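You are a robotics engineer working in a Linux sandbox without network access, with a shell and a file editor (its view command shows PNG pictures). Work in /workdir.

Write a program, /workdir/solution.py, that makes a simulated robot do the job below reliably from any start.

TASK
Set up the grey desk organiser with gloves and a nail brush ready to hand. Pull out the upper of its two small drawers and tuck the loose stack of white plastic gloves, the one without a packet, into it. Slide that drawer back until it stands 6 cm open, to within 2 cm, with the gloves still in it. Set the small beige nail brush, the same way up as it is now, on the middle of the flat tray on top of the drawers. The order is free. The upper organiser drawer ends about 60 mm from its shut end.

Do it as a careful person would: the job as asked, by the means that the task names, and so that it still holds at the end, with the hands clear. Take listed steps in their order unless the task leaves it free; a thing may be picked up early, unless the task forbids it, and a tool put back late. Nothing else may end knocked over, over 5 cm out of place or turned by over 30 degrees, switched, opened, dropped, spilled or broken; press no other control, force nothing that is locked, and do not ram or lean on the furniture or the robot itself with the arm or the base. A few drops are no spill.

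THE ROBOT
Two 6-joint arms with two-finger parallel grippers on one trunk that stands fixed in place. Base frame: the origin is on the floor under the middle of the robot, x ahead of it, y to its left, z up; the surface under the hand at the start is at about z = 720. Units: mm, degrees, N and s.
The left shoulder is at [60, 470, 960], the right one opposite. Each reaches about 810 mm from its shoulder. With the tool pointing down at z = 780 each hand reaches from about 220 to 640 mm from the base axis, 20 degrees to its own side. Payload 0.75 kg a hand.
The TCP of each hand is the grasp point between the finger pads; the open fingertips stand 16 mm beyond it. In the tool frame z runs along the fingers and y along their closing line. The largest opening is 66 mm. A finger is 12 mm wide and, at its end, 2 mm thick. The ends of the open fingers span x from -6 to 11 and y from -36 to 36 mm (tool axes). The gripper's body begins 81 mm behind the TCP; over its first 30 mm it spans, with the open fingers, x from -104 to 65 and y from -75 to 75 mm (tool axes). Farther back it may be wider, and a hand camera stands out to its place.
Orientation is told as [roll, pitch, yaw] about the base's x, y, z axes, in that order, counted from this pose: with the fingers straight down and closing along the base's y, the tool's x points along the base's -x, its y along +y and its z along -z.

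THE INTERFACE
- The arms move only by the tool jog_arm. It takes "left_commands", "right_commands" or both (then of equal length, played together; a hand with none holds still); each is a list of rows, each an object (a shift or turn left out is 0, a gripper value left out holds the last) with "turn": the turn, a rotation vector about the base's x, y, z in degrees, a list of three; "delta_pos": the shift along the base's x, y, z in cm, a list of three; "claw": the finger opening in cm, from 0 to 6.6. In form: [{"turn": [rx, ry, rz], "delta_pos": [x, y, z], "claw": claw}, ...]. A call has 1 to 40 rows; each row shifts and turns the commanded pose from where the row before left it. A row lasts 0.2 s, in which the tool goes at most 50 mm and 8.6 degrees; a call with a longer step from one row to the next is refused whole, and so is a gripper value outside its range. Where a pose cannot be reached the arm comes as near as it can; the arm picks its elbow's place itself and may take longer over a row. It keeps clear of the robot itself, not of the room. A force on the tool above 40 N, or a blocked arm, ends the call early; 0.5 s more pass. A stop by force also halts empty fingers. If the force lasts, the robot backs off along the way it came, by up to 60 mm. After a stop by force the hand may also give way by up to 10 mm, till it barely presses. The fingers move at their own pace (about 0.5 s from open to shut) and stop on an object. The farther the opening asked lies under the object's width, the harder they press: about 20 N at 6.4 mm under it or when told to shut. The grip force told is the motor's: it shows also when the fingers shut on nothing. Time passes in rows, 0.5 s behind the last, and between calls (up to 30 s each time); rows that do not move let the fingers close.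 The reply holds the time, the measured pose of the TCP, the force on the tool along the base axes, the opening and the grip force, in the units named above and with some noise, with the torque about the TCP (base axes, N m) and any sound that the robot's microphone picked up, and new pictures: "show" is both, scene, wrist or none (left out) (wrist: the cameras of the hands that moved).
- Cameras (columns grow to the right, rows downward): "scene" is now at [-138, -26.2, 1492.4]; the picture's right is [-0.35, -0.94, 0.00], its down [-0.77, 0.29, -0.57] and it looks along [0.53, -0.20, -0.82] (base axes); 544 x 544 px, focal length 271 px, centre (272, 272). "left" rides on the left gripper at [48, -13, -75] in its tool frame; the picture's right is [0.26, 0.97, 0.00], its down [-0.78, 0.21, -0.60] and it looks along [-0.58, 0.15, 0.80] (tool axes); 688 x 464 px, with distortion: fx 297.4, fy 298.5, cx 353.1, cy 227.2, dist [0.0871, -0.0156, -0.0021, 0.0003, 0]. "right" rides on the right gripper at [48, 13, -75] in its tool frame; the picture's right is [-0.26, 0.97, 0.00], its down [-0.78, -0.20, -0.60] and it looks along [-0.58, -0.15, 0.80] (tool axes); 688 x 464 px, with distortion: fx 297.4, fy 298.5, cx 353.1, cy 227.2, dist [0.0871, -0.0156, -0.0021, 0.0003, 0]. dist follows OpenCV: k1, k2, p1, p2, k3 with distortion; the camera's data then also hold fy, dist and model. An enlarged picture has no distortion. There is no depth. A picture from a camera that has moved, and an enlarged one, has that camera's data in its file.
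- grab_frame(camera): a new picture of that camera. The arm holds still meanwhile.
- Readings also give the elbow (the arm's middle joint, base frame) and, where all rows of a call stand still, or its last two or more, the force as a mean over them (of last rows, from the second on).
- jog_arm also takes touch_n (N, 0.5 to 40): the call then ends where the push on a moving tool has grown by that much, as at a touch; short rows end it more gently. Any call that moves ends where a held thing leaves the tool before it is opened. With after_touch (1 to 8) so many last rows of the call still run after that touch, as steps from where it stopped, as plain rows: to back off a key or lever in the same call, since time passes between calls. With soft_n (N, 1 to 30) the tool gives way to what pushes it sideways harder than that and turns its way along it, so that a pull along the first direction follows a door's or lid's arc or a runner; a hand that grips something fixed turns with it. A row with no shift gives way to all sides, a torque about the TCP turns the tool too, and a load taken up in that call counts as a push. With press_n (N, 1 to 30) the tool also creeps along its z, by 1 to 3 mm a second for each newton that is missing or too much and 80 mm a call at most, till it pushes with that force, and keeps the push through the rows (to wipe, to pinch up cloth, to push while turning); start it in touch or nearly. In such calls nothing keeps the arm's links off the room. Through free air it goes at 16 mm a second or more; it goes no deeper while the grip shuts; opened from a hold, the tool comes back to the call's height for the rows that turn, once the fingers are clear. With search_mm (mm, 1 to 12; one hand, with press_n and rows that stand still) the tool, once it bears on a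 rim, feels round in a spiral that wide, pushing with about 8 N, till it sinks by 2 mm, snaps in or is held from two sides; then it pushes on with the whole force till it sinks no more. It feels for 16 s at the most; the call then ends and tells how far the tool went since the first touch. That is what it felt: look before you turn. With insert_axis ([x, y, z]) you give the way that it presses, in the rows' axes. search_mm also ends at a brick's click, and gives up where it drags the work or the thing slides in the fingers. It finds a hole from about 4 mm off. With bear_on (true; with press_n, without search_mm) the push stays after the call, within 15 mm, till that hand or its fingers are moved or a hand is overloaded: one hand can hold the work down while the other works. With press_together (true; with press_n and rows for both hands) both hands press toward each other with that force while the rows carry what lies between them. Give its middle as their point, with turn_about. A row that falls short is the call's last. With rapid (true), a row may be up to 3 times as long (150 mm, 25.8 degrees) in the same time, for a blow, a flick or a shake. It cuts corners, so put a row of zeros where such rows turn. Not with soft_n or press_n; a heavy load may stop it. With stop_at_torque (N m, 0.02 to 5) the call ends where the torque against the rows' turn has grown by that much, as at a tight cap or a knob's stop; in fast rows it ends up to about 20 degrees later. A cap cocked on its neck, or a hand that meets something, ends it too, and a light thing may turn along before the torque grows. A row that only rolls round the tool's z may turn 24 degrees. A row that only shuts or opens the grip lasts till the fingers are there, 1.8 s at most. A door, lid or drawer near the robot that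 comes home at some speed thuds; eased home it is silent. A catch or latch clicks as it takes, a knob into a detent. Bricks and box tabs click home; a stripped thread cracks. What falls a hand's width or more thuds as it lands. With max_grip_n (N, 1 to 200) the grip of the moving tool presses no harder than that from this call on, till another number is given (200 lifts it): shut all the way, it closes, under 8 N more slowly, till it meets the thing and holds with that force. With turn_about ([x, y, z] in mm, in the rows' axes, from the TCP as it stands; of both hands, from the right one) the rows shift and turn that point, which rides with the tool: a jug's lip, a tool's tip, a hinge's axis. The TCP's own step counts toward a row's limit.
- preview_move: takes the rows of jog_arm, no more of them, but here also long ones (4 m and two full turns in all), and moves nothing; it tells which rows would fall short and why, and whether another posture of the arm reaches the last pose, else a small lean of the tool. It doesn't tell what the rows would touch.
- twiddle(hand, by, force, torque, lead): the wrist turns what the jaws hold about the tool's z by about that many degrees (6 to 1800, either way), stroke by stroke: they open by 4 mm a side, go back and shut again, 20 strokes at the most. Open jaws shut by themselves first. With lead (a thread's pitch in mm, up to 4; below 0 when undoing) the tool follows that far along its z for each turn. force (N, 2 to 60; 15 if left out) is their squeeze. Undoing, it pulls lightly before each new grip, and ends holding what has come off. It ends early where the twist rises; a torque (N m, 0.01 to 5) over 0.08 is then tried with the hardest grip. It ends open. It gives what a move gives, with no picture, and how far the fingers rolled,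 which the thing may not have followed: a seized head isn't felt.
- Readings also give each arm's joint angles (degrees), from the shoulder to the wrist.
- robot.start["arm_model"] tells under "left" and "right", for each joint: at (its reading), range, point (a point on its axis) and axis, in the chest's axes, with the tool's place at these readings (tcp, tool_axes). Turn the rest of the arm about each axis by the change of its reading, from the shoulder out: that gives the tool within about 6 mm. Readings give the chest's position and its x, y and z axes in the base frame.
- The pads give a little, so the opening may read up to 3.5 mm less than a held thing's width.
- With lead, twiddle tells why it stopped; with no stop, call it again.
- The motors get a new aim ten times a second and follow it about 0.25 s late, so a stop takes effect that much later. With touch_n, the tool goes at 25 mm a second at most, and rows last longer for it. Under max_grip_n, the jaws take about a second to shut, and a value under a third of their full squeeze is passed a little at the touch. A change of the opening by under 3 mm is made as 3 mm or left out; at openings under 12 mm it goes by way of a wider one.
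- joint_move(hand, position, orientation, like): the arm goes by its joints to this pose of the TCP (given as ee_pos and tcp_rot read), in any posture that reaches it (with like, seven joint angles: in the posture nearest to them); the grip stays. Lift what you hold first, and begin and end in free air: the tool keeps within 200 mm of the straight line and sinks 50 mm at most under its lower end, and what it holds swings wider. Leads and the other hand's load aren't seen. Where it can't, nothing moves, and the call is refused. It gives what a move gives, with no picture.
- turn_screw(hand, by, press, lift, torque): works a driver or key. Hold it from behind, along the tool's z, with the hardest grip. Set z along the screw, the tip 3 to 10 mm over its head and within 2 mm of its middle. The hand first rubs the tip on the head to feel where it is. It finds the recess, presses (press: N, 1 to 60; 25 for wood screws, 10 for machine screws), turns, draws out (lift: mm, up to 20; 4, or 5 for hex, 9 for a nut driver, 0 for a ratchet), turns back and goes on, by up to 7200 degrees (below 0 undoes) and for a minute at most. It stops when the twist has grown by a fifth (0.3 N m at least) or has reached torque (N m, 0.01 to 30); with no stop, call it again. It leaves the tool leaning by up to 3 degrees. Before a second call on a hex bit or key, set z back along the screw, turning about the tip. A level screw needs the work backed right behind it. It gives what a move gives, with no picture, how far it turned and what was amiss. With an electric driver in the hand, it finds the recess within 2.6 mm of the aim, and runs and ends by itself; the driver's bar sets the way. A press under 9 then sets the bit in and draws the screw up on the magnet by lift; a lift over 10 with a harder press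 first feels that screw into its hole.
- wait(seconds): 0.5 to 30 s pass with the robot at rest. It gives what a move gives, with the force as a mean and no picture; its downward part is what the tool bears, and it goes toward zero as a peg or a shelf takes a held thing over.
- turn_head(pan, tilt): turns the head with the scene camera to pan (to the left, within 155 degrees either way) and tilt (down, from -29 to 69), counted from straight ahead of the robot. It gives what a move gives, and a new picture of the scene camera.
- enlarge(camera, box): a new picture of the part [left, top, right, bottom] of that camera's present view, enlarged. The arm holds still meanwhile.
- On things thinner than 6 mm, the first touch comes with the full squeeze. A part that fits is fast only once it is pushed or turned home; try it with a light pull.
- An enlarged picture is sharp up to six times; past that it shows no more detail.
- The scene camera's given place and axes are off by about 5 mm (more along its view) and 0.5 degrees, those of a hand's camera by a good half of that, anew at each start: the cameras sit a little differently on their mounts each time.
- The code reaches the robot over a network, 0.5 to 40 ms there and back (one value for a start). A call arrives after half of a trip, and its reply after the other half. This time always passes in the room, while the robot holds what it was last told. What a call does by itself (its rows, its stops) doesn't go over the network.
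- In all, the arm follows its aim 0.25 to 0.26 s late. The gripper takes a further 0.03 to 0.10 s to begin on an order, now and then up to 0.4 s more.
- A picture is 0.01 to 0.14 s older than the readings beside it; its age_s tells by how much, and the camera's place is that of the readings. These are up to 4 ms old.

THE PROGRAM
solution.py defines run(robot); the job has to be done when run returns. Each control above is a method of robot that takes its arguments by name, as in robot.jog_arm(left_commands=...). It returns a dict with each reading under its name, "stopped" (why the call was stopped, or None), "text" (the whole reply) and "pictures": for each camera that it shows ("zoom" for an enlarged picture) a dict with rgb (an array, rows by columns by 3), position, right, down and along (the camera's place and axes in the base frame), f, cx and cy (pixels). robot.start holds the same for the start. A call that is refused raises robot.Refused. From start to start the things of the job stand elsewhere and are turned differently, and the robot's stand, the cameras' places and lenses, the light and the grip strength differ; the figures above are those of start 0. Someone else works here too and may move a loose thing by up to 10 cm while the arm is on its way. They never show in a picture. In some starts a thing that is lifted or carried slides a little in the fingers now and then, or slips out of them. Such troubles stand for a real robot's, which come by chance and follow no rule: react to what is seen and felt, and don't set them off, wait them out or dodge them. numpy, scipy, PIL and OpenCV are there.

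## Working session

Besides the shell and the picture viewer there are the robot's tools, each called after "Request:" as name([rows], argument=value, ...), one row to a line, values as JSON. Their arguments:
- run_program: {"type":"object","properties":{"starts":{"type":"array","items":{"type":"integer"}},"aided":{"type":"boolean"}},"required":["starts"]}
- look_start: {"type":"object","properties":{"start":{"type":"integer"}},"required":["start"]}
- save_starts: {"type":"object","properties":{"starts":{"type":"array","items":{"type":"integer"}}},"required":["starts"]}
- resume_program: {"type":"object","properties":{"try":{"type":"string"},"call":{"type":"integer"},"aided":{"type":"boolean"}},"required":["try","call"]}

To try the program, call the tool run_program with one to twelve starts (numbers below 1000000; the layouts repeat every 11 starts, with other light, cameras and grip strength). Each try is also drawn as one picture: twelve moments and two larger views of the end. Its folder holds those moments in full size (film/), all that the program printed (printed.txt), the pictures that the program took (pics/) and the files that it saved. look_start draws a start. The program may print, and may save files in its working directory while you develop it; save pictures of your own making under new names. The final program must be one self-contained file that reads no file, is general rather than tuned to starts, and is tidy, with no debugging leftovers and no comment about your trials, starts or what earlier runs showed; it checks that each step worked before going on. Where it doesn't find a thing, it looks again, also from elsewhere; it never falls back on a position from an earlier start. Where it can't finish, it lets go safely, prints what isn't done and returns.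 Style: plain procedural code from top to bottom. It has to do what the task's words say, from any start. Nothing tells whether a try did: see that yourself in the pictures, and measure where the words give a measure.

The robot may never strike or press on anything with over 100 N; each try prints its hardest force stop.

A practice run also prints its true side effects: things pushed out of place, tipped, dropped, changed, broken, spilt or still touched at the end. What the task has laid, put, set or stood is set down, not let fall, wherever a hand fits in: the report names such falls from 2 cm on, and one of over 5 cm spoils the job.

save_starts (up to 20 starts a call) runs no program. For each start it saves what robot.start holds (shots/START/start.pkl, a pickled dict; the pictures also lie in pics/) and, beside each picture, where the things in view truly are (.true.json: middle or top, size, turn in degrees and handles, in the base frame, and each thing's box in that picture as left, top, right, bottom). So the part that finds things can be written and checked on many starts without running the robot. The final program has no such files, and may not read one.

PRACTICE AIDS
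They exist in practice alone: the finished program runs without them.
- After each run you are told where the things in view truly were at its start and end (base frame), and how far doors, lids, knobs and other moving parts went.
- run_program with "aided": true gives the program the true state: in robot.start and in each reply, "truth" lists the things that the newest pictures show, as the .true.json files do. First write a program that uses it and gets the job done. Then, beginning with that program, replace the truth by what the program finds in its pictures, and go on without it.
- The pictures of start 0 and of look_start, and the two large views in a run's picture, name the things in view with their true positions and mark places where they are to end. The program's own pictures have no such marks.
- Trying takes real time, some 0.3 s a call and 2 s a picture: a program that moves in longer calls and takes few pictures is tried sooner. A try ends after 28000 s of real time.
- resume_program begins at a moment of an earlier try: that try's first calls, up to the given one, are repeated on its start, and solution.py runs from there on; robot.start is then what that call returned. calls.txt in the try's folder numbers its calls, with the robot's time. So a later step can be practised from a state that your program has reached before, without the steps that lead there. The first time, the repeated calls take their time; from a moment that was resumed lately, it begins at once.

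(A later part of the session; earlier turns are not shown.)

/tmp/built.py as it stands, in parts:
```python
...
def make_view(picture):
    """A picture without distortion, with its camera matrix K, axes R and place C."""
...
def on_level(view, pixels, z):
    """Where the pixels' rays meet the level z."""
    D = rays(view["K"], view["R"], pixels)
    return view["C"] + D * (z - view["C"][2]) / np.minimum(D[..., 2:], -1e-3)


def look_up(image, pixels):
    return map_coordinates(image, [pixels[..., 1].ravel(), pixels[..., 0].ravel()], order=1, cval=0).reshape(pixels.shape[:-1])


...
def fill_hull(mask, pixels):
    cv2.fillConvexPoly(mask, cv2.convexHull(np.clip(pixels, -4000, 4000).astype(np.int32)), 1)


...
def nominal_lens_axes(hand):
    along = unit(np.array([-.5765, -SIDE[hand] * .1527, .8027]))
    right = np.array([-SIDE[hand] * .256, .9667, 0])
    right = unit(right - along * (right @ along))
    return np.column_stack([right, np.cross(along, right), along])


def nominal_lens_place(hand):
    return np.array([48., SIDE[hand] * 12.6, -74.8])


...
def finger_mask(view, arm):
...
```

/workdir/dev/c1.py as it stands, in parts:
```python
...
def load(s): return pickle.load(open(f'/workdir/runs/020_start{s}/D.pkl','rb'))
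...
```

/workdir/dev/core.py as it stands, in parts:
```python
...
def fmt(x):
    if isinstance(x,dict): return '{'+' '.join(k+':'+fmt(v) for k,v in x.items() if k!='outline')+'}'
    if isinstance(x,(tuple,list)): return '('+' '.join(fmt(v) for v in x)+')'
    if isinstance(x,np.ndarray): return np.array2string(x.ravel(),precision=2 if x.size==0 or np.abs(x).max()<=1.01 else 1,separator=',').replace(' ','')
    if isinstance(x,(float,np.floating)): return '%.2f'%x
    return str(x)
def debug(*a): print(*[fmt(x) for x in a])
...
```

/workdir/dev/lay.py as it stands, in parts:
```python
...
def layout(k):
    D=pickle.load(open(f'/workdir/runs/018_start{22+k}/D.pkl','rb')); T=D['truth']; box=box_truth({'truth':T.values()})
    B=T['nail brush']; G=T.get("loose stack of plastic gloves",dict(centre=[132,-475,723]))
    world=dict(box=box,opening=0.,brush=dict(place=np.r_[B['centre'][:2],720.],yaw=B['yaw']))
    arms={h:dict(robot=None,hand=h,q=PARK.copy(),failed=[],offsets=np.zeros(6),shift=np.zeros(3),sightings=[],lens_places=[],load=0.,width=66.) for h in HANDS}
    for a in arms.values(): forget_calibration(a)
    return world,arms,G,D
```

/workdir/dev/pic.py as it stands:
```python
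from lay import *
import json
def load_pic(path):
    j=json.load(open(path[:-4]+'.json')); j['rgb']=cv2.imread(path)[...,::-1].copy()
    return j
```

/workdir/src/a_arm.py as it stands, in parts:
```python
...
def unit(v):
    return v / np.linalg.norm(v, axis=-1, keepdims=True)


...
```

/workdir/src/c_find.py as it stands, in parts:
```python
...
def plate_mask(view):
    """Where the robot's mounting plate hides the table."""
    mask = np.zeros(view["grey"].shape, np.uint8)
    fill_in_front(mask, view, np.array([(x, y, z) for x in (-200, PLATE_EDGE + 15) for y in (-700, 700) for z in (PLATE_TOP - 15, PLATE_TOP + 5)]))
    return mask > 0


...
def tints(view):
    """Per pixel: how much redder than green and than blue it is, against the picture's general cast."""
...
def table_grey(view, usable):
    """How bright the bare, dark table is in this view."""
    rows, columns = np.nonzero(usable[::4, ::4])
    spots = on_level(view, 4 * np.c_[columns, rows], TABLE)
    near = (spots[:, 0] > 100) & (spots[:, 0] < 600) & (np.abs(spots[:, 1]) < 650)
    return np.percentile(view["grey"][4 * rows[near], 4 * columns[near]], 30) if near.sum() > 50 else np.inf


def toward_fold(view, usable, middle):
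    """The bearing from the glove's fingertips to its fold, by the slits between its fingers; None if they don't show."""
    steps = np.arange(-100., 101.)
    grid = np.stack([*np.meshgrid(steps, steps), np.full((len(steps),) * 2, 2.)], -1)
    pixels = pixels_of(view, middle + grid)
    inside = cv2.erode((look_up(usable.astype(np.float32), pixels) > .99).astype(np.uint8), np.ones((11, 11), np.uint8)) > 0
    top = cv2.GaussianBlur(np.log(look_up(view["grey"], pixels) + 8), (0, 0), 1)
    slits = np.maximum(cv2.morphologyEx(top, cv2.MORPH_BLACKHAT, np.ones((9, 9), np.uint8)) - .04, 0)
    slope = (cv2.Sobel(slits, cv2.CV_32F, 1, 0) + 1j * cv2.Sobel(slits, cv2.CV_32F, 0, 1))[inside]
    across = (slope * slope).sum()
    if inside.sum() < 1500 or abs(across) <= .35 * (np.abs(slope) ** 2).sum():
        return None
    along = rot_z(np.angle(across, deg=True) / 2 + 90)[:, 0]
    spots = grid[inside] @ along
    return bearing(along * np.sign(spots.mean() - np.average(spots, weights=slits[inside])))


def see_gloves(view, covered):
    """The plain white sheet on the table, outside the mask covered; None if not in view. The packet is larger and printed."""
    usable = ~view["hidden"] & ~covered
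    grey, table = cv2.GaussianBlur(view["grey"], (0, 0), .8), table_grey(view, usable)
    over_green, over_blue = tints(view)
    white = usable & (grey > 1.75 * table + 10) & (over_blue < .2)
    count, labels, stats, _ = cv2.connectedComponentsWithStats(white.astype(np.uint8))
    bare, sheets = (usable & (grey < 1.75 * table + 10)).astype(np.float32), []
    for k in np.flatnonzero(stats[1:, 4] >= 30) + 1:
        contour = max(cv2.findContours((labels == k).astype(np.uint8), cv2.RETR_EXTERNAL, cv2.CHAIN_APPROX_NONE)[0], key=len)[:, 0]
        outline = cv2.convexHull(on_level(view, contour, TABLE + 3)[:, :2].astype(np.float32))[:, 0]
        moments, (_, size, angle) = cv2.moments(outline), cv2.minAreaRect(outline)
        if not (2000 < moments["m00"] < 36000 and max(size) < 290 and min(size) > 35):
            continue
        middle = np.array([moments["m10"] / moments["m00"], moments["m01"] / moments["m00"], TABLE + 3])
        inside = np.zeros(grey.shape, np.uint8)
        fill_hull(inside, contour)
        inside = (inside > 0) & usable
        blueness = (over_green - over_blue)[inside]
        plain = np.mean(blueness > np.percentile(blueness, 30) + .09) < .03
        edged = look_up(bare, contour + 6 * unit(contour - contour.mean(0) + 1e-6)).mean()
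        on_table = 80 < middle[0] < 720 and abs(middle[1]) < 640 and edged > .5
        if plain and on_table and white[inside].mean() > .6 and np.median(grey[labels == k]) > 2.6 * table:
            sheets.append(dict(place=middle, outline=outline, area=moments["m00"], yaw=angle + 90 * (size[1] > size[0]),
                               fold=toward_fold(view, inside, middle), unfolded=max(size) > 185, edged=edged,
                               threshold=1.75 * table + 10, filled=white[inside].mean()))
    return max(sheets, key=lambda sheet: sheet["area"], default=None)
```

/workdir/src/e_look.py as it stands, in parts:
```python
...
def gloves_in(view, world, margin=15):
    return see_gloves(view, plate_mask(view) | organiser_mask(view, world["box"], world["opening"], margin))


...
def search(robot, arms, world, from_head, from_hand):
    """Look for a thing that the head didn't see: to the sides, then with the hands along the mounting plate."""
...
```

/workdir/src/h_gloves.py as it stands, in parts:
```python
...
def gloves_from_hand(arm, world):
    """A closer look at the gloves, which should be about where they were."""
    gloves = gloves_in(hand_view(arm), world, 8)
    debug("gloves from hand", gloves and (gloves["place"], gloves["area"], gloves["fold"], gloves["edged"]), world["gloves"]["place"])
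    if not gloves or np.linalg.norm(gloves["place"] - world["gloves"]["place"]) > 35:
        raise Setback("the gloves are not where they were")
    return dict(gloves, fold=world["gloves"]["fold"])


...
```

View /tmp/m.png

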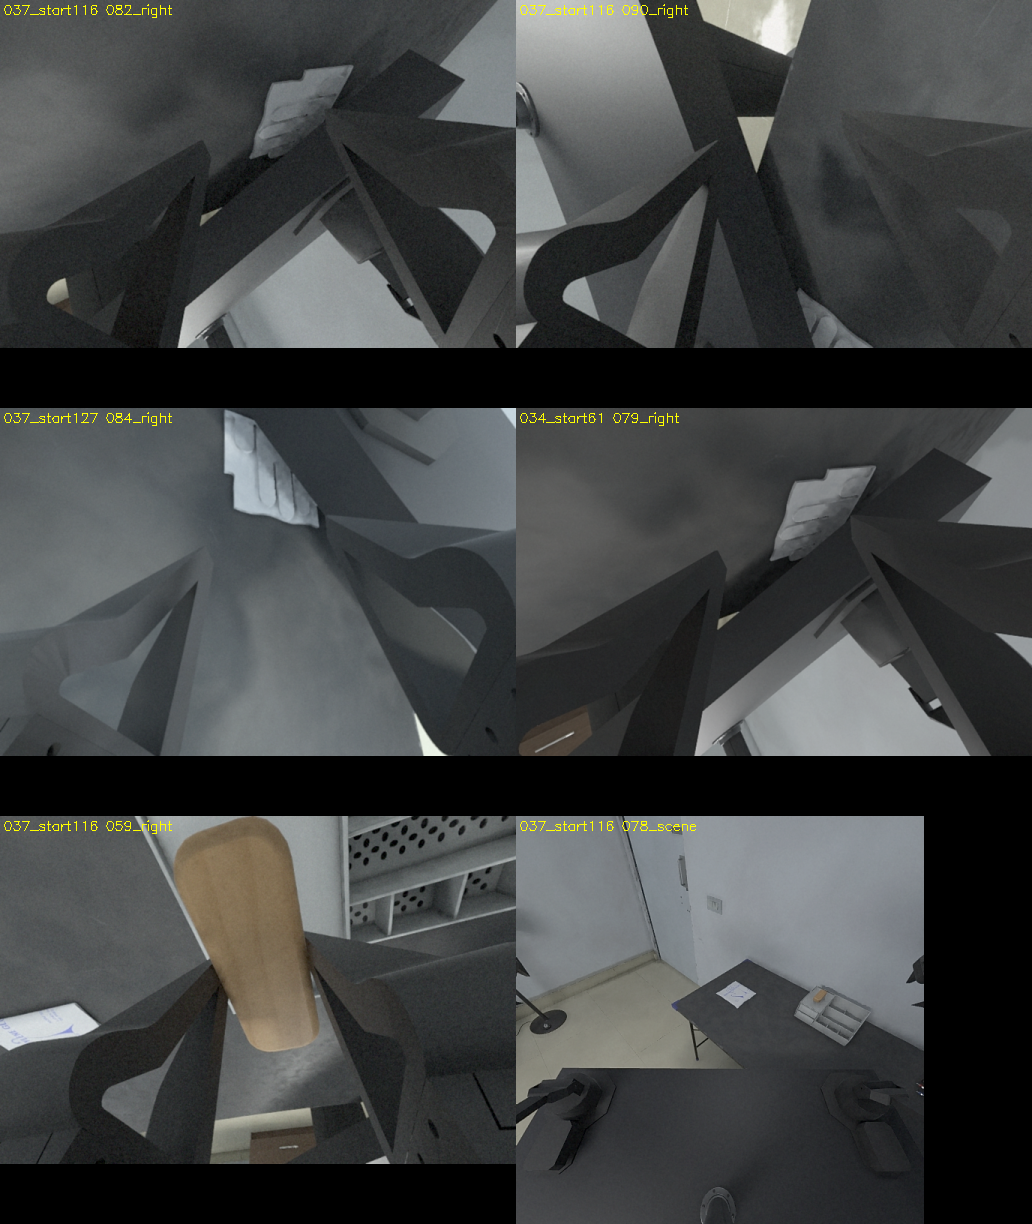

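```bash
cd /workdir/dev; cat lay.py | head -40; cat > t9.py <<'E'
from pic import *
import sys,core,inspect
src=inspect.getsource(core.see_gloves) if 0 else open('/workdir/src/c_find.py').read()
src=src[src.index('def see_gloves'):].replace("        if plain and on_table","        debug('   cand',middle,moments['m00'],size,'blue',np.mean(blueness > np.percentile(blueness, 30) + .09),'edged',edged,'fill',white[inside].mean(),'ratio',np.median(grey[labels == k])/table,table)\n        if plain and on_table")
exec(src,core.__dict__)
for f in sys.argv[1:]:
    v=make_view(load_pic(f)); hand='left' if 'left' in f else 'right'
    arm=dict(width=66.,lens=nominal_lens_place(hand),lens_axes=nominal_lens_axes(hand)); v['hidden']=finger_mask(v,arm)
    print(f); g=core.see_gloves(v,plate_mask(v)); print('  ->',g and fmt(g['place']))
E
python t9.py ../runs/037_start116/pics/082_right.png ../runs/037_start127/pics/084_right.png ../runs/034_start61/pics/079_right.png ../runs/037_start116/pics/106_right.png ../runs/037_start127/pics/105_right.png
```

```text
import sys; sys.path.insert(0,'/workdir/dev')
from core import *
def layout(k):
    D=pickle.load(open(f'/workdir/runs/018_start{22+k}/D.pkl','rb')); T=D['truth']; box=box_truth({'truth':T.values()})
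    B=T['nail brush']; G=T.get("loose stack of plastic gloves",dict(centre=[132,-475,723]))
    world=dict(box=box,opening=0.,brush=dict(place=np.r_[B['centre'][:2],720.],yaw=B['yaw']))
    arms={h:dict(robot=None,hand=h,q=PARK.copy(),failed=[],offsets=np.zeros(6),shift=np.zeros(3),sightings=[],lens_places=[],load=0.,width=66.) for h in HANDS}
    for a in arms.values(): forget_calibration(a)
    return world,arms,G,D
../runs/037_start116/pics/082_right.png
   cand [9.5,-816.5,723.] 3676.11 (124.24 54.54) blue 0.00 edged 0.35 fill 0.96 ratio 2.86 33.00
   cand [193.3,-470.7,723.] 6676.08 (141.44 74.00) blue 0.00 edged 0.81 fill 0.81 ratio 2.59 33.00
  -> None
../runs/037_start127/pics/084_right.png
   cand [193.1,-467.5,723.] 5748.13 (139.87 67.93) blue 0.00 edged 0.83 fill 0.87 ratio 2.60 60.00
  -> [193.1,-467.5,723.]
../runs/034_start61/pics/079_right.png
   cand [187.8,-474.8,723.] 7777.95 (151.40 79.52) blue 0.00 edged 0.85 fill 0.82 ratio 2.86 35.00
  -> [187.8,-474.8,723.]
../runs/037_start116/pics/106_right.png
   cand [9.7,-815.1,723.] 3468.23 (124.09 52.15) blue 0.00 edged 0.35 fill 0.96 ratio 2.81 35.67
   cand [195.,-470.2,723.] 6302.25 (125.09 81.58) blue 0.00 edged 0.83 fill 0.82 ratio 2.55 35.67
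  -> None
../runs/037_start127/pics/105_right.png
   cand [192.8,-467.,723.] 5772.18 (68.41 138.44) blue 0.00 edged 0.86 fill 0.87 ratio 2.62 57.67
  -> [192.8,-467.,723.]
```

```bash
cd /workdir; python - <<'E'
def sub(p,a,b,n=1):
    s=open(p).read(); assert s.count(a)>=1,(p,a); open(p,'w').write(s.replace(a,b) if n==0 else s.replace(a,b,n))
s=open('src/c_find.py').read()
a=s.index('def see_gloves')
s=s[:a]+'''def white_sheets(view, usable, threshold):
    """The sharp-edged, plain patches on the table that are brighter than the threshold. The packet is larger, and printed."""
    grey = cv2.GaussianBlur(view["grey"], (0, 0), .8)
    over_green, over_blue = tints(view)
    white = usable & (grey > threshold) & (over_blue < .2)
    count, labels, stats, _ = cv2.connectedComponentsWithStats(white.astype(np.uint8))
    for k in np.flatnonzero(stats[1:, 4] >= 30) + 1:
        contour = max(cv2.findContours((labels == k).astype(np.uint8), cv2.RETR_EXTERNAL, cv2.CHAIN_APPROX_NONE)[0], key=len)[:, 0]
        outline = cv2.convexHull(on_level(view, contour, TABLE + 3)[:, :2].astype(np.float32))[:, 0]
        moments, (_, size, angle) = cv2.moments(outline), cv2.minAreaRect(outline)
        if not (2000 < moments["m00"] < 36000 and max(size) < 290 and min(size) > 35):
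            continue
        middle = np.array([moments["m10"] / moments["m00"], moments["m01"] / moments["m00"], TABLE + 3])
        inside = np.zeros(grey.shape, np.uint8)
        fill_hull(inside, contour)
        inside = (inside > 0) & usable
        blueness = (over_green - over_blue)[inside]
        plain = np.mean(blueness > np.percentile(blueness, 30) + .09) < .03
        outward = unit(contour - contour.mean(0) + 1e-6)
        free = look_up(usable.astype(np.float32), contour + 6 * outward) > .99
        edged = np.mean(free & (look_up(grey, contour - 4 * outward) > 1.45 * look_up(grey, contour + 6 * outward)))
        debug_sheet(middle, moments["m00"], plain, edged, white[inside].mean())
        if plain and edged > .4 and white[inside].mean() > .6 and 80 < middle[0] < 720 and abs(middle[1]) < 640:
            yield dict(place=middle, outline=outline, area=moments["m00"], yaw=angle + 90 * (size[1] > size[0]),
                       fold=toward_fold(view, inside, middle), unfolded=max(size) > 185, threshold=threshold, filled=white[inside].mean())


def see_gloves(view, covered):
    """The loose gloves on the table, outside the mask covered; None if not in view."""
    usable = ~view["hidden"] & ~covered
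    table = table_grey(view, usable)
    for times in (1.75, 1.4, 2.2):
        gloves = max(white_sheets(view, usable, times * table + 10), key=lambda sheet: sheet["area"], default=None)
        if gloves:
            return gloves
'''
open('src/c_find.py','w').write(s)
sub('src/h_gloves.py',', gloves["fold"], gloves["edged"])',', gloves["fold"])')
open('dev/core.py','a').write('\ndef debug_sheet(*a): pass\n')
E
cat > dev/t10.py <<'E'
"""the glove detector on every picture of some runs, before the gloves are first touched"""
from pic import *
import sys,glob,core,re
L={k:layout(k) for k in range(11)}; C=[]
core.debug_sheet=lambda *a: C.append(a)
hit=0; E=[]; N=[]
for d in sys.argv[1:]:
    k=int(re.search(r'start(\d+)',d).group(1))%11; world,_,G,_=L[k]; g0=np.array(G['centre'],float)
    for f in sorted(glob.glob(d+'/pics/*.png'))[3:45]:
        v=make_view(load_pic(f)); hand='left' if 'left' in f else 'right' if 'right' in f else None
        if hand: v['hidden']=finger_mask(v,dict(width=66.,lens=nominal_lens_place(hand),lens_axes=nominal_lens_axes(hand)))
        else: v['hidden']=plate_mask(v)
        C.clear(); g=gloves_in(v,dict(world,opening=60.),40 if hand else 25)
        for c in C:
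            if c[2] and c[4]>.6 and 80<c[0][0]<720 and abs(c[0][1])<640: (E if np.linalg.norm(c[0]-g0)<130 else N).append((round(c[3],2),f[-30:]))
        if g and np.linalg.norm(g['place']-g0)>140: print('FALSE',f[8:],fmt(g['place']),int(g['area']),fmt(g['threshold']))
        hit+=bool(g)
print(hit,'true edged',np.percentile([e[0] for e in E],[1,5,10,25,50]).tolist(),'others',sorted(N)[-12:])
E
cd dev; python t9.py 2>/dev/null; time python t10.py ../runs/037_* ../runs/036_start10[0-5]
```

```text
FALSE 037_start116/pics/007_scene.png [411.5,109.5,723.] 3127 71.25
FALSE 037_start116/pics/046_right.png [301.8,7.4,723.] 16445 106.80
FALSE 037_start116/pics/072_scene.png [411.6,110.7,723.] 3011 71.25
FALSE 037_start116/pics/076_scene.png [408.3,88.4,723.] 3045 73.00
FALSE 037_start116/pics/077_scene.png [398.2,127.9,723.] 3245 70.08
FALSE 037_start116/pics/078_scene.png [411.2,110.6,723.] 2920 71.25
FALSE 037_start116/pics/096_scene.png [411.5,110.1,723.] 2984 71.25
FALSE 037_start116/pics/100_scene.png [408.,88.5,723.] 2994 72.42
FALSE 037_start116/pics/101_scene.png [398.1,127.4,723.] 3246 70.08
FALSE 037_start116/pics/102_scene.png [412.2,110.1,723.] 3014 71.83
FALSE 037_start116/pics/119_scene.png [412.4,110.,723.] 2997 71.83
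FALSE 037_start116/pics/123_scene.png [408.4,88.4,723.] 3049 72.42Traceback (most recent call last):
  File "/workdir/dev/t10.py", line 13, in <module>
    C.clear(); g=gloves_in(v,dict(world,opening=60.),40 if hand else 25)
                 ~~~~~~~~~^^^^^^^^^^^^^^^^^^^^^^^^^^^^^^^^^^^^^^^^^^^^^^
  File "/workdir/src/e_look.py", line 80, in gloves_in
    return see_gloves(view, plate_mask(view) | organiser_mask(view, world["box"], world["opening"], margin))
  File "/workdir/src/c_find.py", line 238, in see_gloves
    gloves = max(white_sheets(view, usable, times * table + 10), key=lambda sheet: sheet["area"], default=None)
  File "/workdir/src/c_find.py", line 230, in white_sheets
    fold=toward_fold(view, inside, middle), unfolded=max(size) > 185, threshold=threshold, filled=white[inside].mean())
         ~~~~~~~~~~~^^^^^^^^^^^^^^^^^^^^^^
  File "/workdir/src/c_find.py", line 203, in toward_fold
    return bearing(along * np.sign(spots.mean() - np.average(spots, weights=slits[inside])))
                                                  ~~~~~~~~~~^^^^^^^^^^^^^^^^^^^^^^^^^^^^^^
    raise ZeroDivisionError(
        "Weights sum to zero, can't be normalized")
ZeroDivisionError: Weights sum to zero, can't be normalized

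real	0m5.256s
user	0m4.236s
sys	0m0.692s
```

```bash
cd /workdir; python - <<'E'
def sub(p,a,b,n=1):
    s=open(p).read(); assert s.count(a)>=1,(p,a); open(p,'w').write(s.replace(a,b) if n==0 else s.replace(a,b,n))
sub('src/c_find.py','''if inside.sum() < 1500 or abs(across) <= .35''','''if inside.sum() < 1500 or not slits[inside].any() or abs(across) <= .35''')
sub('src/c_find.py','''debug_sheet(middle, moments["m00"], plain, edged, white[inside].mean())''','''debug_sheet(middle, moments["m00"], plain, edged, white[inside].mean(), np.median(grey[labels == k]) / table_grey(view, usable), np.median(over_blue[labels == k]), threshold)''')
E
cat > dev/t10.py <<'E'
"""the glove detector on every picture of some runs, before the gloves are first touched"""
from pic import *
import sys,glob,core,re
L={k:layout(k) for k in range(11)}; C=[]
core.debug_sheet=lambda *a: C.append(a)
hit=0; E=[]; N=[]; F=[]
for d in sys.argv[1:]:
    k=int(re.search(r'start(\d+)',d).group(1))%11; world,_,G,_=L[k]; g0=np.array(G['centre'],float)
    for f in sorted(glob.glob(d+'/pics/*.png'))[3:36]:
        v=make_view(load_pic(f)); hand='left' if 'left' in f else 'right' if 'right' in f else None
        if hand: v['hidden']=finger_mask(v,dict(width=66.,lens=nominal_lens_place(hand),lens_axes=nominal_lens_axes(hand)))
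        else: v['hidden']=plate_mask(v)
        C.clear(); g=gloves_in(v,dict(world,opening=60.),40 if hand else 25)
        for c in C:
            if c[2] and c[4]>.6 and 80<c[0][0]<720 and abs(c[0][1])<640: (E if np.linalg.norm(c[0]-g0)<140 else N).append((f[8:],c))
        if g and np.linalg.norm(g['place']-g0)>140: F.append(f[8:])
        hit+=bool(g)
pickle.dump((E,N),open('/tmp/EN.pkl','wb'))
print(hit,'false',len(F),F[:40])
for name,S in (('true',E),('other',N)):
    A=np.array([(c[1],c[3],c[4],c[5],c[6]) for _,c in S]); print(name,len(S),'area edged fill ratio blue')
    for q in (0,2,10,50,90,98,100): print('  ',q,np.round(np.percentile(A,q,axis=0),2).tolist())
E
cd dev; time python t10.py ../runs/037_* ../runs/036_start10[0-5] ../runs/034_start61
```

```text
288 false 62 ['037_start116/pics/007_scene.png', '037_start116/pics/046_right.png', '037_start116/pics/072_scene.png', '037_start116/pics/076_scene.png', '037_start116/pics/077_scene.png', '037_start116/pics/078_scene.png', '037_start116/pics/096_scene.png', '037_start116/pics/100_scene.png', '037_start116/pics/101_scene.png', '037_start116/pics/102_scene.png', '037_start116/pics/119_scene.png', '037_start120/pics/022_right.png', '037_start121/pics/111_right.png', '037_start122/pics/029_left.png', '037_start124/pics/042_left.png', '037_start124/pics/139_right.png', '037_start124/pics/143_right.png', '037_start125/pics/016_right.png', '037_start125/pics/048_right.png', '037_start125/pics/051_right.png', '037_start126/pics/017_right.png', '037_start127/pics/007_scene.png', '037_start127/pics/042_right.png', '037_start127/pics/078_scene.png', '037_start127/pics/079_scene.png', '037_start127/pics/080_scene.png', '037_start127/pics/099_scene.png', '037_start127/pics/100_scene.png', '036_start100/pics/029_left.png',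 '036_start101/pics/042_right.png', '036_start102/pics/041_left.png', '036_start102/pics/126_zoom.png', '036_start102/pics/144_right.png', '036_start102/pics/148_right.png', '036_start103/pics/149_zoom.png', '036_start103/pics/158_zoom.png', '036_start104/pics/015_right.png', '036_start104/pics/154_zoom.png', '036_start104/pics/162_scene.png', '036_start104/pics/163_zoom.png']
true 245 area edged fill ratio blue
   0 [2474.4, 0.22, 0.76, 2.55, -0.05]
   2 [3904.49, 0.3, 0.81, 2.62, -0.03]
   10 [5373.49, 0.42, 0.91, 3.13, -0.03]
   50 [16841.49, 0.7, 0.96, 3.48, -0.0]
   90 [18825.15, 1.0, 0.97, 4.07, 0.05]
   98 [19064.69, 1.0, 0.98, 4.72, 0.09]
   100 [23287.83, 1.0, 0.99, 7.31, 0.11]
other 177 area edged fill ratio blue
   0 [2017.58, 0.0, 0.61, 1.63, -0.08]
   2 [2153.2, 0.0, 0.62, 1.68, -0.03]
   10 [2402.03, 0.0, 0.67, 1.86, -0.02]
   50 [3633.2, 0.37, 0.81, 2.29, 0.14]
   90 [17591.67, 0.73, 0.98, 3.8, 0.19]
   98 [29923.58, 0.97, 0.99, 5.7, 0.2]
   100 [33969.28, 1.0, 1.0, 6.99, 0.2]
real	1m11.273s
user	0m56.608s
sys	0m8.523s
```

```bash
cd /workdir/dev; python - <<'E'
from pic import *
E,N=pickle.load(open('/tmp/EN.pkl','rb')); seen=set()
for f,c in N:
    if c[5]>2.15 and c[6]<.13 and c[3]>.4 and f not in seen: seen.add(f); print(f[4:],fmt(c[0][:2].round()),int(c[1]),fmt(c[3:7]))
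print('weak true'); seen=set()
for f,c in E:
    if (c[5]<2.7 or c[3]<.35 or c[6]>.08) and f not in seen: seen.add(f); print(f[4:],fmt(c[0][:2].round()),int(c[1]),fmt(c[3:7]))
E
```

```text
start120/pics/022_right.png [559.,368.] 7385 (0.58 0.97 6.99 -0.01)
start121/pics/111_right.png [93.,158.] 7354 (0.89 0.95 3.73 0.09)
start122/pics/029_left.png [549.,493.] 2017 (0.53 0.96 3.75 -0.02)
start124/pics/042_left.png [382.,239.] 3443 (0.46 0.95 6.05 -0.00)
start124/pics/139_right.png [196.,391.] 14528 (0.98 0.94 3.04 0.03)
start124/pics/143_right.png [450.,485.] 11436 (0.96 0.94 3.12 -0.01)
start125/pics/016_right.png [453.,263.] 29719 (1.00 0.93 3.97 -0.02)
start125/pics/048_right.png [463.,239.] 19408 (0.96 0.93 5.73 -0.02)
start125/pics/051_right.png [463.,239.] 19384 (0.97 0.93 5.61 -0.02)
start125/pics/131_zoom.png [363.,-227.] 4283 (0.58 0.98 3.48 0.04)
start125/pics/133_zoom.png [363.,-242.] 3236 (0.47 0.98 3.94 0.04)
start126/pics/017_right.png [526.,307.] 11934 (0.47 0.98 3.99 -0.02)
start126/pics/135_scene.png [417.,-210.] 3747 (0.63 0.98 3.37 0.04)
start126/pics/136_zoom.png [416.,-211.] 4367 (0.60 0.99 3.17 0.01)
start126/pics/138_zoom.png [416.,-239.] 2254 (0.49 0.97 3.77 0.01)
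start127/pics/042_right.png [288.,17.] 26346 (0.68 0.84 2.76 0.12)
start100/pics/029_left.png [547.,486.] 2647 (0.54 0.96 3.85 -0.03)
start102/pics/041_left.png [381.,237.] 3411 (0.46 0.95 5.98 -0.01)
start102/pics/126_zoom.png [363.,-8.] 4041 (0.59 0.99 3.29 -0.03)
start102/pics/144_right.png [198.,415.] 20591 (0.53 0.97 3.31 -0.03)
start102/pics/148_right.png [330.,80.] 11604 (0.46 0.67 2.66 0.04)
start103/pics/127_zoom.png [368.,-239.] 4543 (0.60 0.98 3.18 -0.02)
start103/pics/129_zoom.png [368.,-256.] 3135 (0.50 0.98 3.47 -0.02)
start103/pics/149_zoom.png [368.,-238.] 4475 (0.62 0.97 3.49 -0.02)
start103/pics/158_zoom.png [368.,-239.] 4639 (0.61 0.97 3.33 -0.02)
start104/pics/015_right.png [532.,293.] 13099 (0.81 0.97 4.08 -0.03)
start104/pics/129_scene.png [413.,-201.] 4221 (0.59 0.98 3.45 0.04)
start104/pics/130_zoom.png [412.,-202.] 4745 (0.58 0.98 3.26 0.06)
start104/pics/132_zoom.png [412.,-232.] 2373 (0.45 0.98 3.88 0.07)
start104/pics/154_zoom.png [412.,-202.] 4752 (0.75 0.88 3.69 0.06)
start104/pics/162_scene.png [413.,-201.] 4222 (0.59 0.98 3.67 0.03)
start104/pics/163_zoom.png [412.,-202.] 4876 (0.61 0.97 3.53 0.05)
start105/pics/127_scene.png [307.,-400.] 17113 (0.80 0.93 3.04 -0.05)
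start105/pics/128_zoom.png [306.,-401.] 17382 (0.81 0.93 3.64 -0.04)
weak true
start116/pics/082_right.png [193.,-471.] 6676 (0.52 0.81 2.59 -0.03)
start116/pics/106_right.png [195.,-470.] 6302 (0.51 0.82 2.55 -0.03)
start117/pics/130_right.png [349.,-141.] 10198 (0.30 0.76 4.51 -0.01)
start117/pics/134_right.png [345.,-28.] 9663 (0.29 0.77 4.83 -0.02)
start120/pics/060_zoom.png [306.,-284.] 5372 (0.34 0.87 2.59 -0.01)
start121/pics/007_scene.png [299.,-291.] 17069 (0.70 0.96 3.32 0.11)
start121/pics/036_left.png [317.,-313.] 2582 (0.31 0.98 4.08 0.09)
start121/pics/079_scene.png [299.,-291.] 17127 (0.70 0.96 3.44 0.11)
start121/pics/102_right.png [343.,-291.] 4936 (0.34 0.97 3.54 0.05)
start121/pics/143_scene.png [299.,-291.] 17084 (0.70 0.96 3.33 0.11)
start127/pics/084_right.png [193.,-467.] 5748 (0.59 0.87 2.60 -0.04)
start127/pics/105_right.png [193.,-467.] 5772 (0.63 0.87 2.62 -0.04)
start101/pics/024_right.png [374.,-275.] 7369 (0.35 0.99 3.95 0.00)
start102/pics/007_scene.png [290.,-384.] 16700 (0.65 0.95 3.52 0.09)
start102/pics/079_scene.png [290.,-385.] 16675 (0.65 0.95 3.41 0.09)
start102/pics/106_scene.png [290.,-385.] 16669 (0.65 0.96 3.47 0.09)
start102/pics/125_scene.png [290.,-384.] 16730 (0.65 0.96 3.51 0.09)
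```

```bash
cd /workdir; wc -l src/*.py; cat src/c_find.py
```

```text
  279 src/a_arm.py
  321 src/b_see.py
  240 src/c_find.py
  216 src/d_plan.py
  244 src/e_look.py
  147 src/f_brush.py
  111 src/g_drawer.py
  202 src/h_gloves.py
   68 src/i_run.py
 1828 total


def new_box(x, y, yaw):
    return dict(origin=np.array([x, y, TABLE]), axes=rot_z(yaw))


def camera_in(box, view):
    return box["axes"].T @ view["R"], box["axes"].T @ (view["C"] - box["origin"])


def placement_scores(view, edges, placements, sigma):
    """How well the organiser's edges match at each of these placements (x, y, yaw) on the table."""
    points, directions, contrast = edges
    turns = from_vector(placements[:, 2:] * UP)
    R = turns.transpose(0, 2, 1) @ view["R"]
    C = (view["C"] - np.c_[placements[:, :2], np.full(len(turns), TABLE)])[:, None] @ turns
    return edge_score(view, sigma, project(view["K"], R, C, points), edge_normals(view["K"], R, C, points, directions), contrast[None])


def organiser_guesses(view, opening):
    """The likeliest placements of the organiser in an overview, its drawers facing more or less toward the camera."""
    model, found = organiser_model(opening), []
    grid = np.stack(np.meshgrid(np.arange(260., 760., 13), np.arange(-760., 760., 13)), -1).reshape(-1, 2)
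    ahead = bearing((grid - view["C"][:2]).T)
    sample = on_level(view, view["K"][:2, 2], TABLE)
    for turn in np.arange(-81., 82., 6):
        box = new_box(*sample[:2], bearing(sample - view["C"]) + turn)
        points, directions, contrast = visible_edges(view, *camera_in(box, view), model, 6)
        strong = np.abs(contrast) > .5
        placements = np.c_[grid, ahead + turn]
        found.append(np.c_[placements, placement_scores(view, (points[strong], directions[strong], contrast[strong]), placements, 2.)])
    found = np.vstack(found)
    guesses = []
    for guess in found[np.argsort(-found[:, 3])[:3000], :3]:
        if len(guesses) < 5 and all(np.linalg.norm((guess - other) / [45, 45, 20]) > 1 for other in guesses):
            guesses.append(guess)
    return [new_box(*guess) for guess in guesses]


def on_drawer(points):
    return (points[:, 0] < 3) & (np.abs(points[:, 1]) < 50) & (points[:, 2] > 55) & (points[:, 2] < 103)


def settle_organiser(view, box, opening):
    """Shift and turn the organiser on the table till it fits an enlarged view. Returns it with its score."""
    model, random = organiser_model(opening), np.random.default_rng(0)
    best = np.array([[*box["origin"][:2], bearing(box["axes"][:, 0])]])
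    for sigma, spread in ((6., 14.), (6., 7.), (4., 4.), (2.5, 2.), (2., 1.), (1.5, .5)):
        edges = visible_edges(view, *camera_in(new_box(*best[0]), view), model, 10)
        edges = [part[~on_drawer(edges[0])] for part in edges]
        if len(edges[0]) < 30:
            return box, 0.
        tried = np.vstack([best, best[random.integers(len(best), size=500)] + random.normal(size=(500, 3)) * spread * [1, 1, .4]])
        scores = placement_scores(view, edges, tried, sigma)
        best = tried[np.argsort(-scores)[:12]]
    return new_box(*best[0]), scores.max()


def drawer_opening(view, R, C):
    """How far the upper drawer stands open, seen from the camera R, C in the organiser's frame: by light and shade, then by edges."""
    region = np.zeros(view["grey"].shape, np.uint8)
    fill_in_front(region, dict(view, R=R, C=C), np.array([(u, v, w) for u in (-155, 10) for v in (-60, 60) for w in (0, 113)]))
    pixels = np.argwhere((region > 0) & ~view["hidden"])[:, ::-1].astype(float)
    if len(pixels) < 300:
        raise Setback("the drawer is not in view")
    pixels = pixels[np.random.default_rng(0).choice(len(pixels), 2500)]
    D, seen = unit(rays(view["K"], R, pixels)), np.sqrt(look_up(cv2.GaussianBlur(view["grey"], (0, 0), 1), pixels))

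    def shading(opening):
        return np.corrcoef(np.nan_to_num(shade(organiser_model(opening), C, D)), seen)[0, 1]

    def edges(opening, sigma):
        points, directions, contrast = visible_edges(view, R, C, organiser_model(opening), 6)
        front = on_drawer(points) & (points[:, 0] < 4 - opening)
        if front.sum() < 5:
            return 0.
        points, directions, contrast = points[front], directions[front], contrast[front]
        return edge_score(view, sigma, project(view["K"], R, C, points), edge_normals(view["K"], R, C, points, directions), contrast)

    rough = max(np.arange(0., 148., 3), key=lambda opening: shading(opening) + edges(opening, 2.) / 3)
    return max(np.arange(max(rough - 4, 0), rough + 4.1), key=lambda opening: edges(opening, 1.3))


def organiser_mask(view, box, opening, margin):
    mask = np.zeros(view["grey"].shape, np.uint8)
    for us, vs, ws in (((0, 184), (-231, 55), (0, 113)), ((-opening - LIP_DEPTH, 0), (-48.5, 48.5), (50, 102))):
        grown = [(low - margin, high + margin) for low, high in (us, vs, ws)]
        corners = np.array([at(box, u, v, w) for u in grown[0] for v in grown[1] for w in grown[2]])
        fill_in_front(mask, view, corners)
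    return mask > 0


def fill_in_front(mask, view, corners):
    """Fill the outline of the part of a convex body that lies in front of the camera."""
    t = np.linspace(0, 1, 25)[:, None, None, None]
    points = (corners[:, None] * t + corners[None] * (1 - t)).reshape(-1, 3)
    points = points[(points - view["C"]) @ view["R"][:, 2] > 20]
    if len(points) > 2:
        fill_hull(mask, pixels_of(view, points))


def plate_mask(view):
    """Where the robot's mounting plate hides the table."""
    mask = np.zeros(view["grey"].shape, np.uint8)
    fill_in_front(mask, view, np.array([(x, y, z) for x in (-200, PLATE_EDGE + 15) for y in (-700, 700) for z in (PLATE_TOP - 15, PLATE_TOP + 5)]))
    return mask > 0


# ---------------------------------------------------------------- the brush and the gloves

BRUSH_SIZE, BRUSH_WOOD = np.array([95., 36., 34.]), 19.


def tints(view):
    """Per pixel: how much redder than green and than blue it is, against the picture's general cast."""
    logs = np.log(cv2.GaussianBlur(view["rgb"].astype(np.float32), (0, 0), .8) + 8)
    lit = ~view["hidden"] & (view["grey"] > 25)
    pairs = np.stack([logs[..., 0] - logs[..., 1], logs[..., 0] - logs[..., 2]])
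    plain = lit & (pairs[1] < .35)
    return pairs - (np.median(pairs[:, plain], axis=1)[:, None, None] if plain.any() else 0)


def wood_patches(view):
    """Masks of the patches that have the colour of the brush's wood."""
    over_green, over_blue = tints(view)
    count, labels, stats, _ = cv2.connectedComponentsWithStats(((over_green > .15) & (over_blue > .38) & ~view["hidden"]).astype(np.uint8))
    return [labels == k for k in sorted(range(1, count), key=lambda k: -stats[k, 4])[:6] if stats[k, 4] >= 15]


def brush_outline():
    """Points round the brush's wooden back, from the middle of its bristles' ends."""
    angles, points = np.radians(np.arange(0, 91, 22.5)), []
    for inset, z in ((3.5, 0), (1, -1.2), (0, -4), (0, 3 - BRUSH_WOOD), (2, -BRUSH_WOOD)):
        quarter = BRUSH_SIZE[:2] / 2 - 10 + (10 - inset) * np.c_[np.cos(angles), np.sin(angles)]
        points += [np.c_[quarter * signs, np.full(len(angles), BRUSH_SIZE[2] + z)] for signs in ((1, 1), (1, -1), (-1, 1), (-1, -1))]
    return np.vstack(points)


def fit_brush(view, wood, pose_of, starts, scale):
    """Fit the brush's outline to a wood mask. pose_of(x) gives the brush's place and axes. Returns x and the overlap."""
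    border = cv2.dilate(view["hidden"].astype(np.uint8), np.ones((5, 5), np.uint8)) > 0
    border[:2] = border[-2:] = border[:, :2] = border[:, -2:] = True
    rim = np.argwhere(wood & (cv2.erode(wood.astype(np.uint8), cv2.getStructuringElement(cv2.MORPH_CROSS, (3, 3))) == 0) & ~border)[:, ::-1]
    if len(rim) < 8:
        return starts[0], 0.
    rim, outline, angles = rim[::max(1, len(rim) // 200)], brush_outline(), np.radians(np.arange(0, 360, 3))
    normals = np.array([np.cos(angles), np.sin(angles)])

    def silhouette(x):
        place, axes = pose_of(x)
        return pixels_of(view, place + outline @ axes.T)

    def residual(x, start):
        return np.r_[(rim @ normals - (silhouette(x) @ normals).max(0)).max(1) + .5, (x - start) / scale]

    results = []
    for start in starts:
        x = least_squares(residual, start, args=(start,), loss="soft_l1", max_nfev=40).x
        drawn = np.zeros(wood.shape, np.uint8)
        fill_hull(drawn, np.round(silhouette(x)))
        drawn = (drawn > 0) & ~view["hidden"]
        results.append((x, (drawn & wood).sum() / max((drawn | wood).sum(), 1)))
    return max(results, key=lambda result: result[1])


def see_brush(view, level):
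    """The brush standing on its bristles on this level: its place, yaw and how well it fits; None if not in view."""
    best = None
    for wood in wood_patches(view):
        spots = on_level(view, np.argwhere(wood)[:, ::-1], level + BRUSH_SIZE[2] - 5)[:, :2]
        middle, size, angle = cv2.minAreaRect(spots.astype(np.float32))
        if not (25 < max(size) < 260 and min(size) > 12):
            continue
        starts = [np.array([*middle, angle + turn]) for turn in (0, 90)]
        x, overlap = fit_brush(view, wood, lambda x: (np.array([x[0], x[1], level]), rot_z(x[2])), starts, np.array([40., 40., 60.]))
        if overlap > .5 and (best is None or overlap > best["overlap"]):
            best = dict(place=np.array([x[0], x[1], level]), yaw=x[2], overlap=overlap)
    return best


def table_grey(view, usable):
    """How bright the bare, dark table is in this view."""
    rows, columns = np.nonzero(usable[::4, ::4])
    spots = on_level(view, 4 * np.c_[columns, rows], TABLE)
    near = (spots[:, 0] > 100) & (spots[:, 0] < 600) & (np.abs(spots[:, 1]) < 650)
    return np.percentile(view["grey"][4 * rows[near], 4 * columns[near]], 30) if near.sum() > 50 else np.inf


def toward_fold(view, usable, middle):
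    """The bearing from the glove's fingertips to its fold, by the slits between its fingers; None if they don't show."""
    steps = np.arange(-100., 101.)
    grid = np.stack([*np.meshgrid(steps, steps), np.full((len(steps),) * 2, 2.)], -1)
    pixels = pixels_of(view, middle + grid)
    inside = cv2.erode((look_up(usable.astype(np.float32), pixels) > .99).astype(np.uint8), np.ones((11, 11), np.uint8)) > 0
    top = cv2.GaussianBlur(np.log(look_up(view["grey"], pixels) + 8), (0, 0), 1)
    slits = np.maximum(cv2.morphologyEx(top, cv2.MORPH_BLACKHAT, np.ones((9, 9), np.uint8)) - .04, 0)
    slope = (cv2.Sobel(slits, cv2.CV_32F, 1, 0) + 1j * cv2.Sobel(slits, cv2.CV_32F, 0, 1))[inside]
    across = (slope * slope).sum()
    if inside.sum() < 1500 or not slits[inside].any() or abs(across) <= .35 * (np.abs(slope) ** 2).sum():
        return None
    along = rot_z(np.angle(across, deg=True) / 2 + 90)[:, 0]
    spots = grid[inside] @ along
    return bearing(along * np.sign(spots.mean() - np.average(spots, weights=slits[inside])))


def white_sheets(view, usable, threshold):
    """The sharp-edged, plain patches on the table that are brighter than the threshold. The packet is larger, and printed."""
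    grey = cv2.GaussianBlur(view["grey"], (0, 0), .8)
    over_green, over_blue = tints(view)
    white = usable & (grey > threshold) & (over_blue < .2)
    count, labels, stats, _ = cv2.connectedComponentsWithStats(white.astype(np.uint8))
    for k in np.flatnonzero(stats[1:, 4] >= 30) + 1:
        contour = max(cv2.findContours((labels == k).astype(np.uint8), cv2.RETR_EXTERNAL, cv2.CHAIN_APPROX_NONE)[0], key=len)[:, 0]
        outline = cv2.convexHull(on_level(view, contour, TABLE + 3)[:, :2].astype(np.float32))[:, 0]
        moments, (_, size, angle) = cv2.moments(outline), cv2.minAreaRect(outline)
        if not (2000 < moments["m00"] < 36000 and max(size) < 290 and min(size) > 35):
            continue
        middle = np.array([moments["m10"] / moments["m00"], moments["m01"] / moments["m00"], TABLE + 3])
        inside = np.zeros(grey.shape, np.uint8)
        fill_hull(inside, contour)
        inside = (inside > 0) & usable
        blueness = (over_green - over_blue)[inside]
        plain = np.mean(blueness > np.percentile(blueness, 30) + .09) < .03
        outward = unit(contour - contour.mean(0) + 1e-6)
        free = look_up(usable.astype(np.float32), contour + 6 * outward) > .99
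        edged = np.mean(free & (look_up(grey, contour - 4 * outward) > 1.45 * look_up(grey, contour + 6 * outward)))
        debug_sheet(middle, moments["m00"], plain, edged, white[inside].mean(), np.median(grey[labels == k]) / table_grey(view, usable), np.median(over_blue[labels == k]), threshold)
        if plain and edged > .4 and white[inside].mean() > .6 and 80 < middle[0] < 720 and abs(middle[1]) < 640:
            yield dict(place=middle, outline=outline, area=moments["m00"], yaw=angle + 90 * (size[1] > size[0]),
                       fold=toward_fold(view, inside, middle), unfolded=max(size) > 185, threshold=threshold, filled=white[inside].mean())


def see_gloves(view, covered):
    """The loose gloves on the table, outside the mask covered; None if not in view."""
    usable = ~view["hidden"] & ~covered
    table = table_grey(view, usable)
    for times in (1.75, 1.4, 2.2):
        gloves = max(white_sheets(view, usable, times * table + 10), key=lambda sheet: sheet["area"], default=None)
        if gloves:
            return gloves
```

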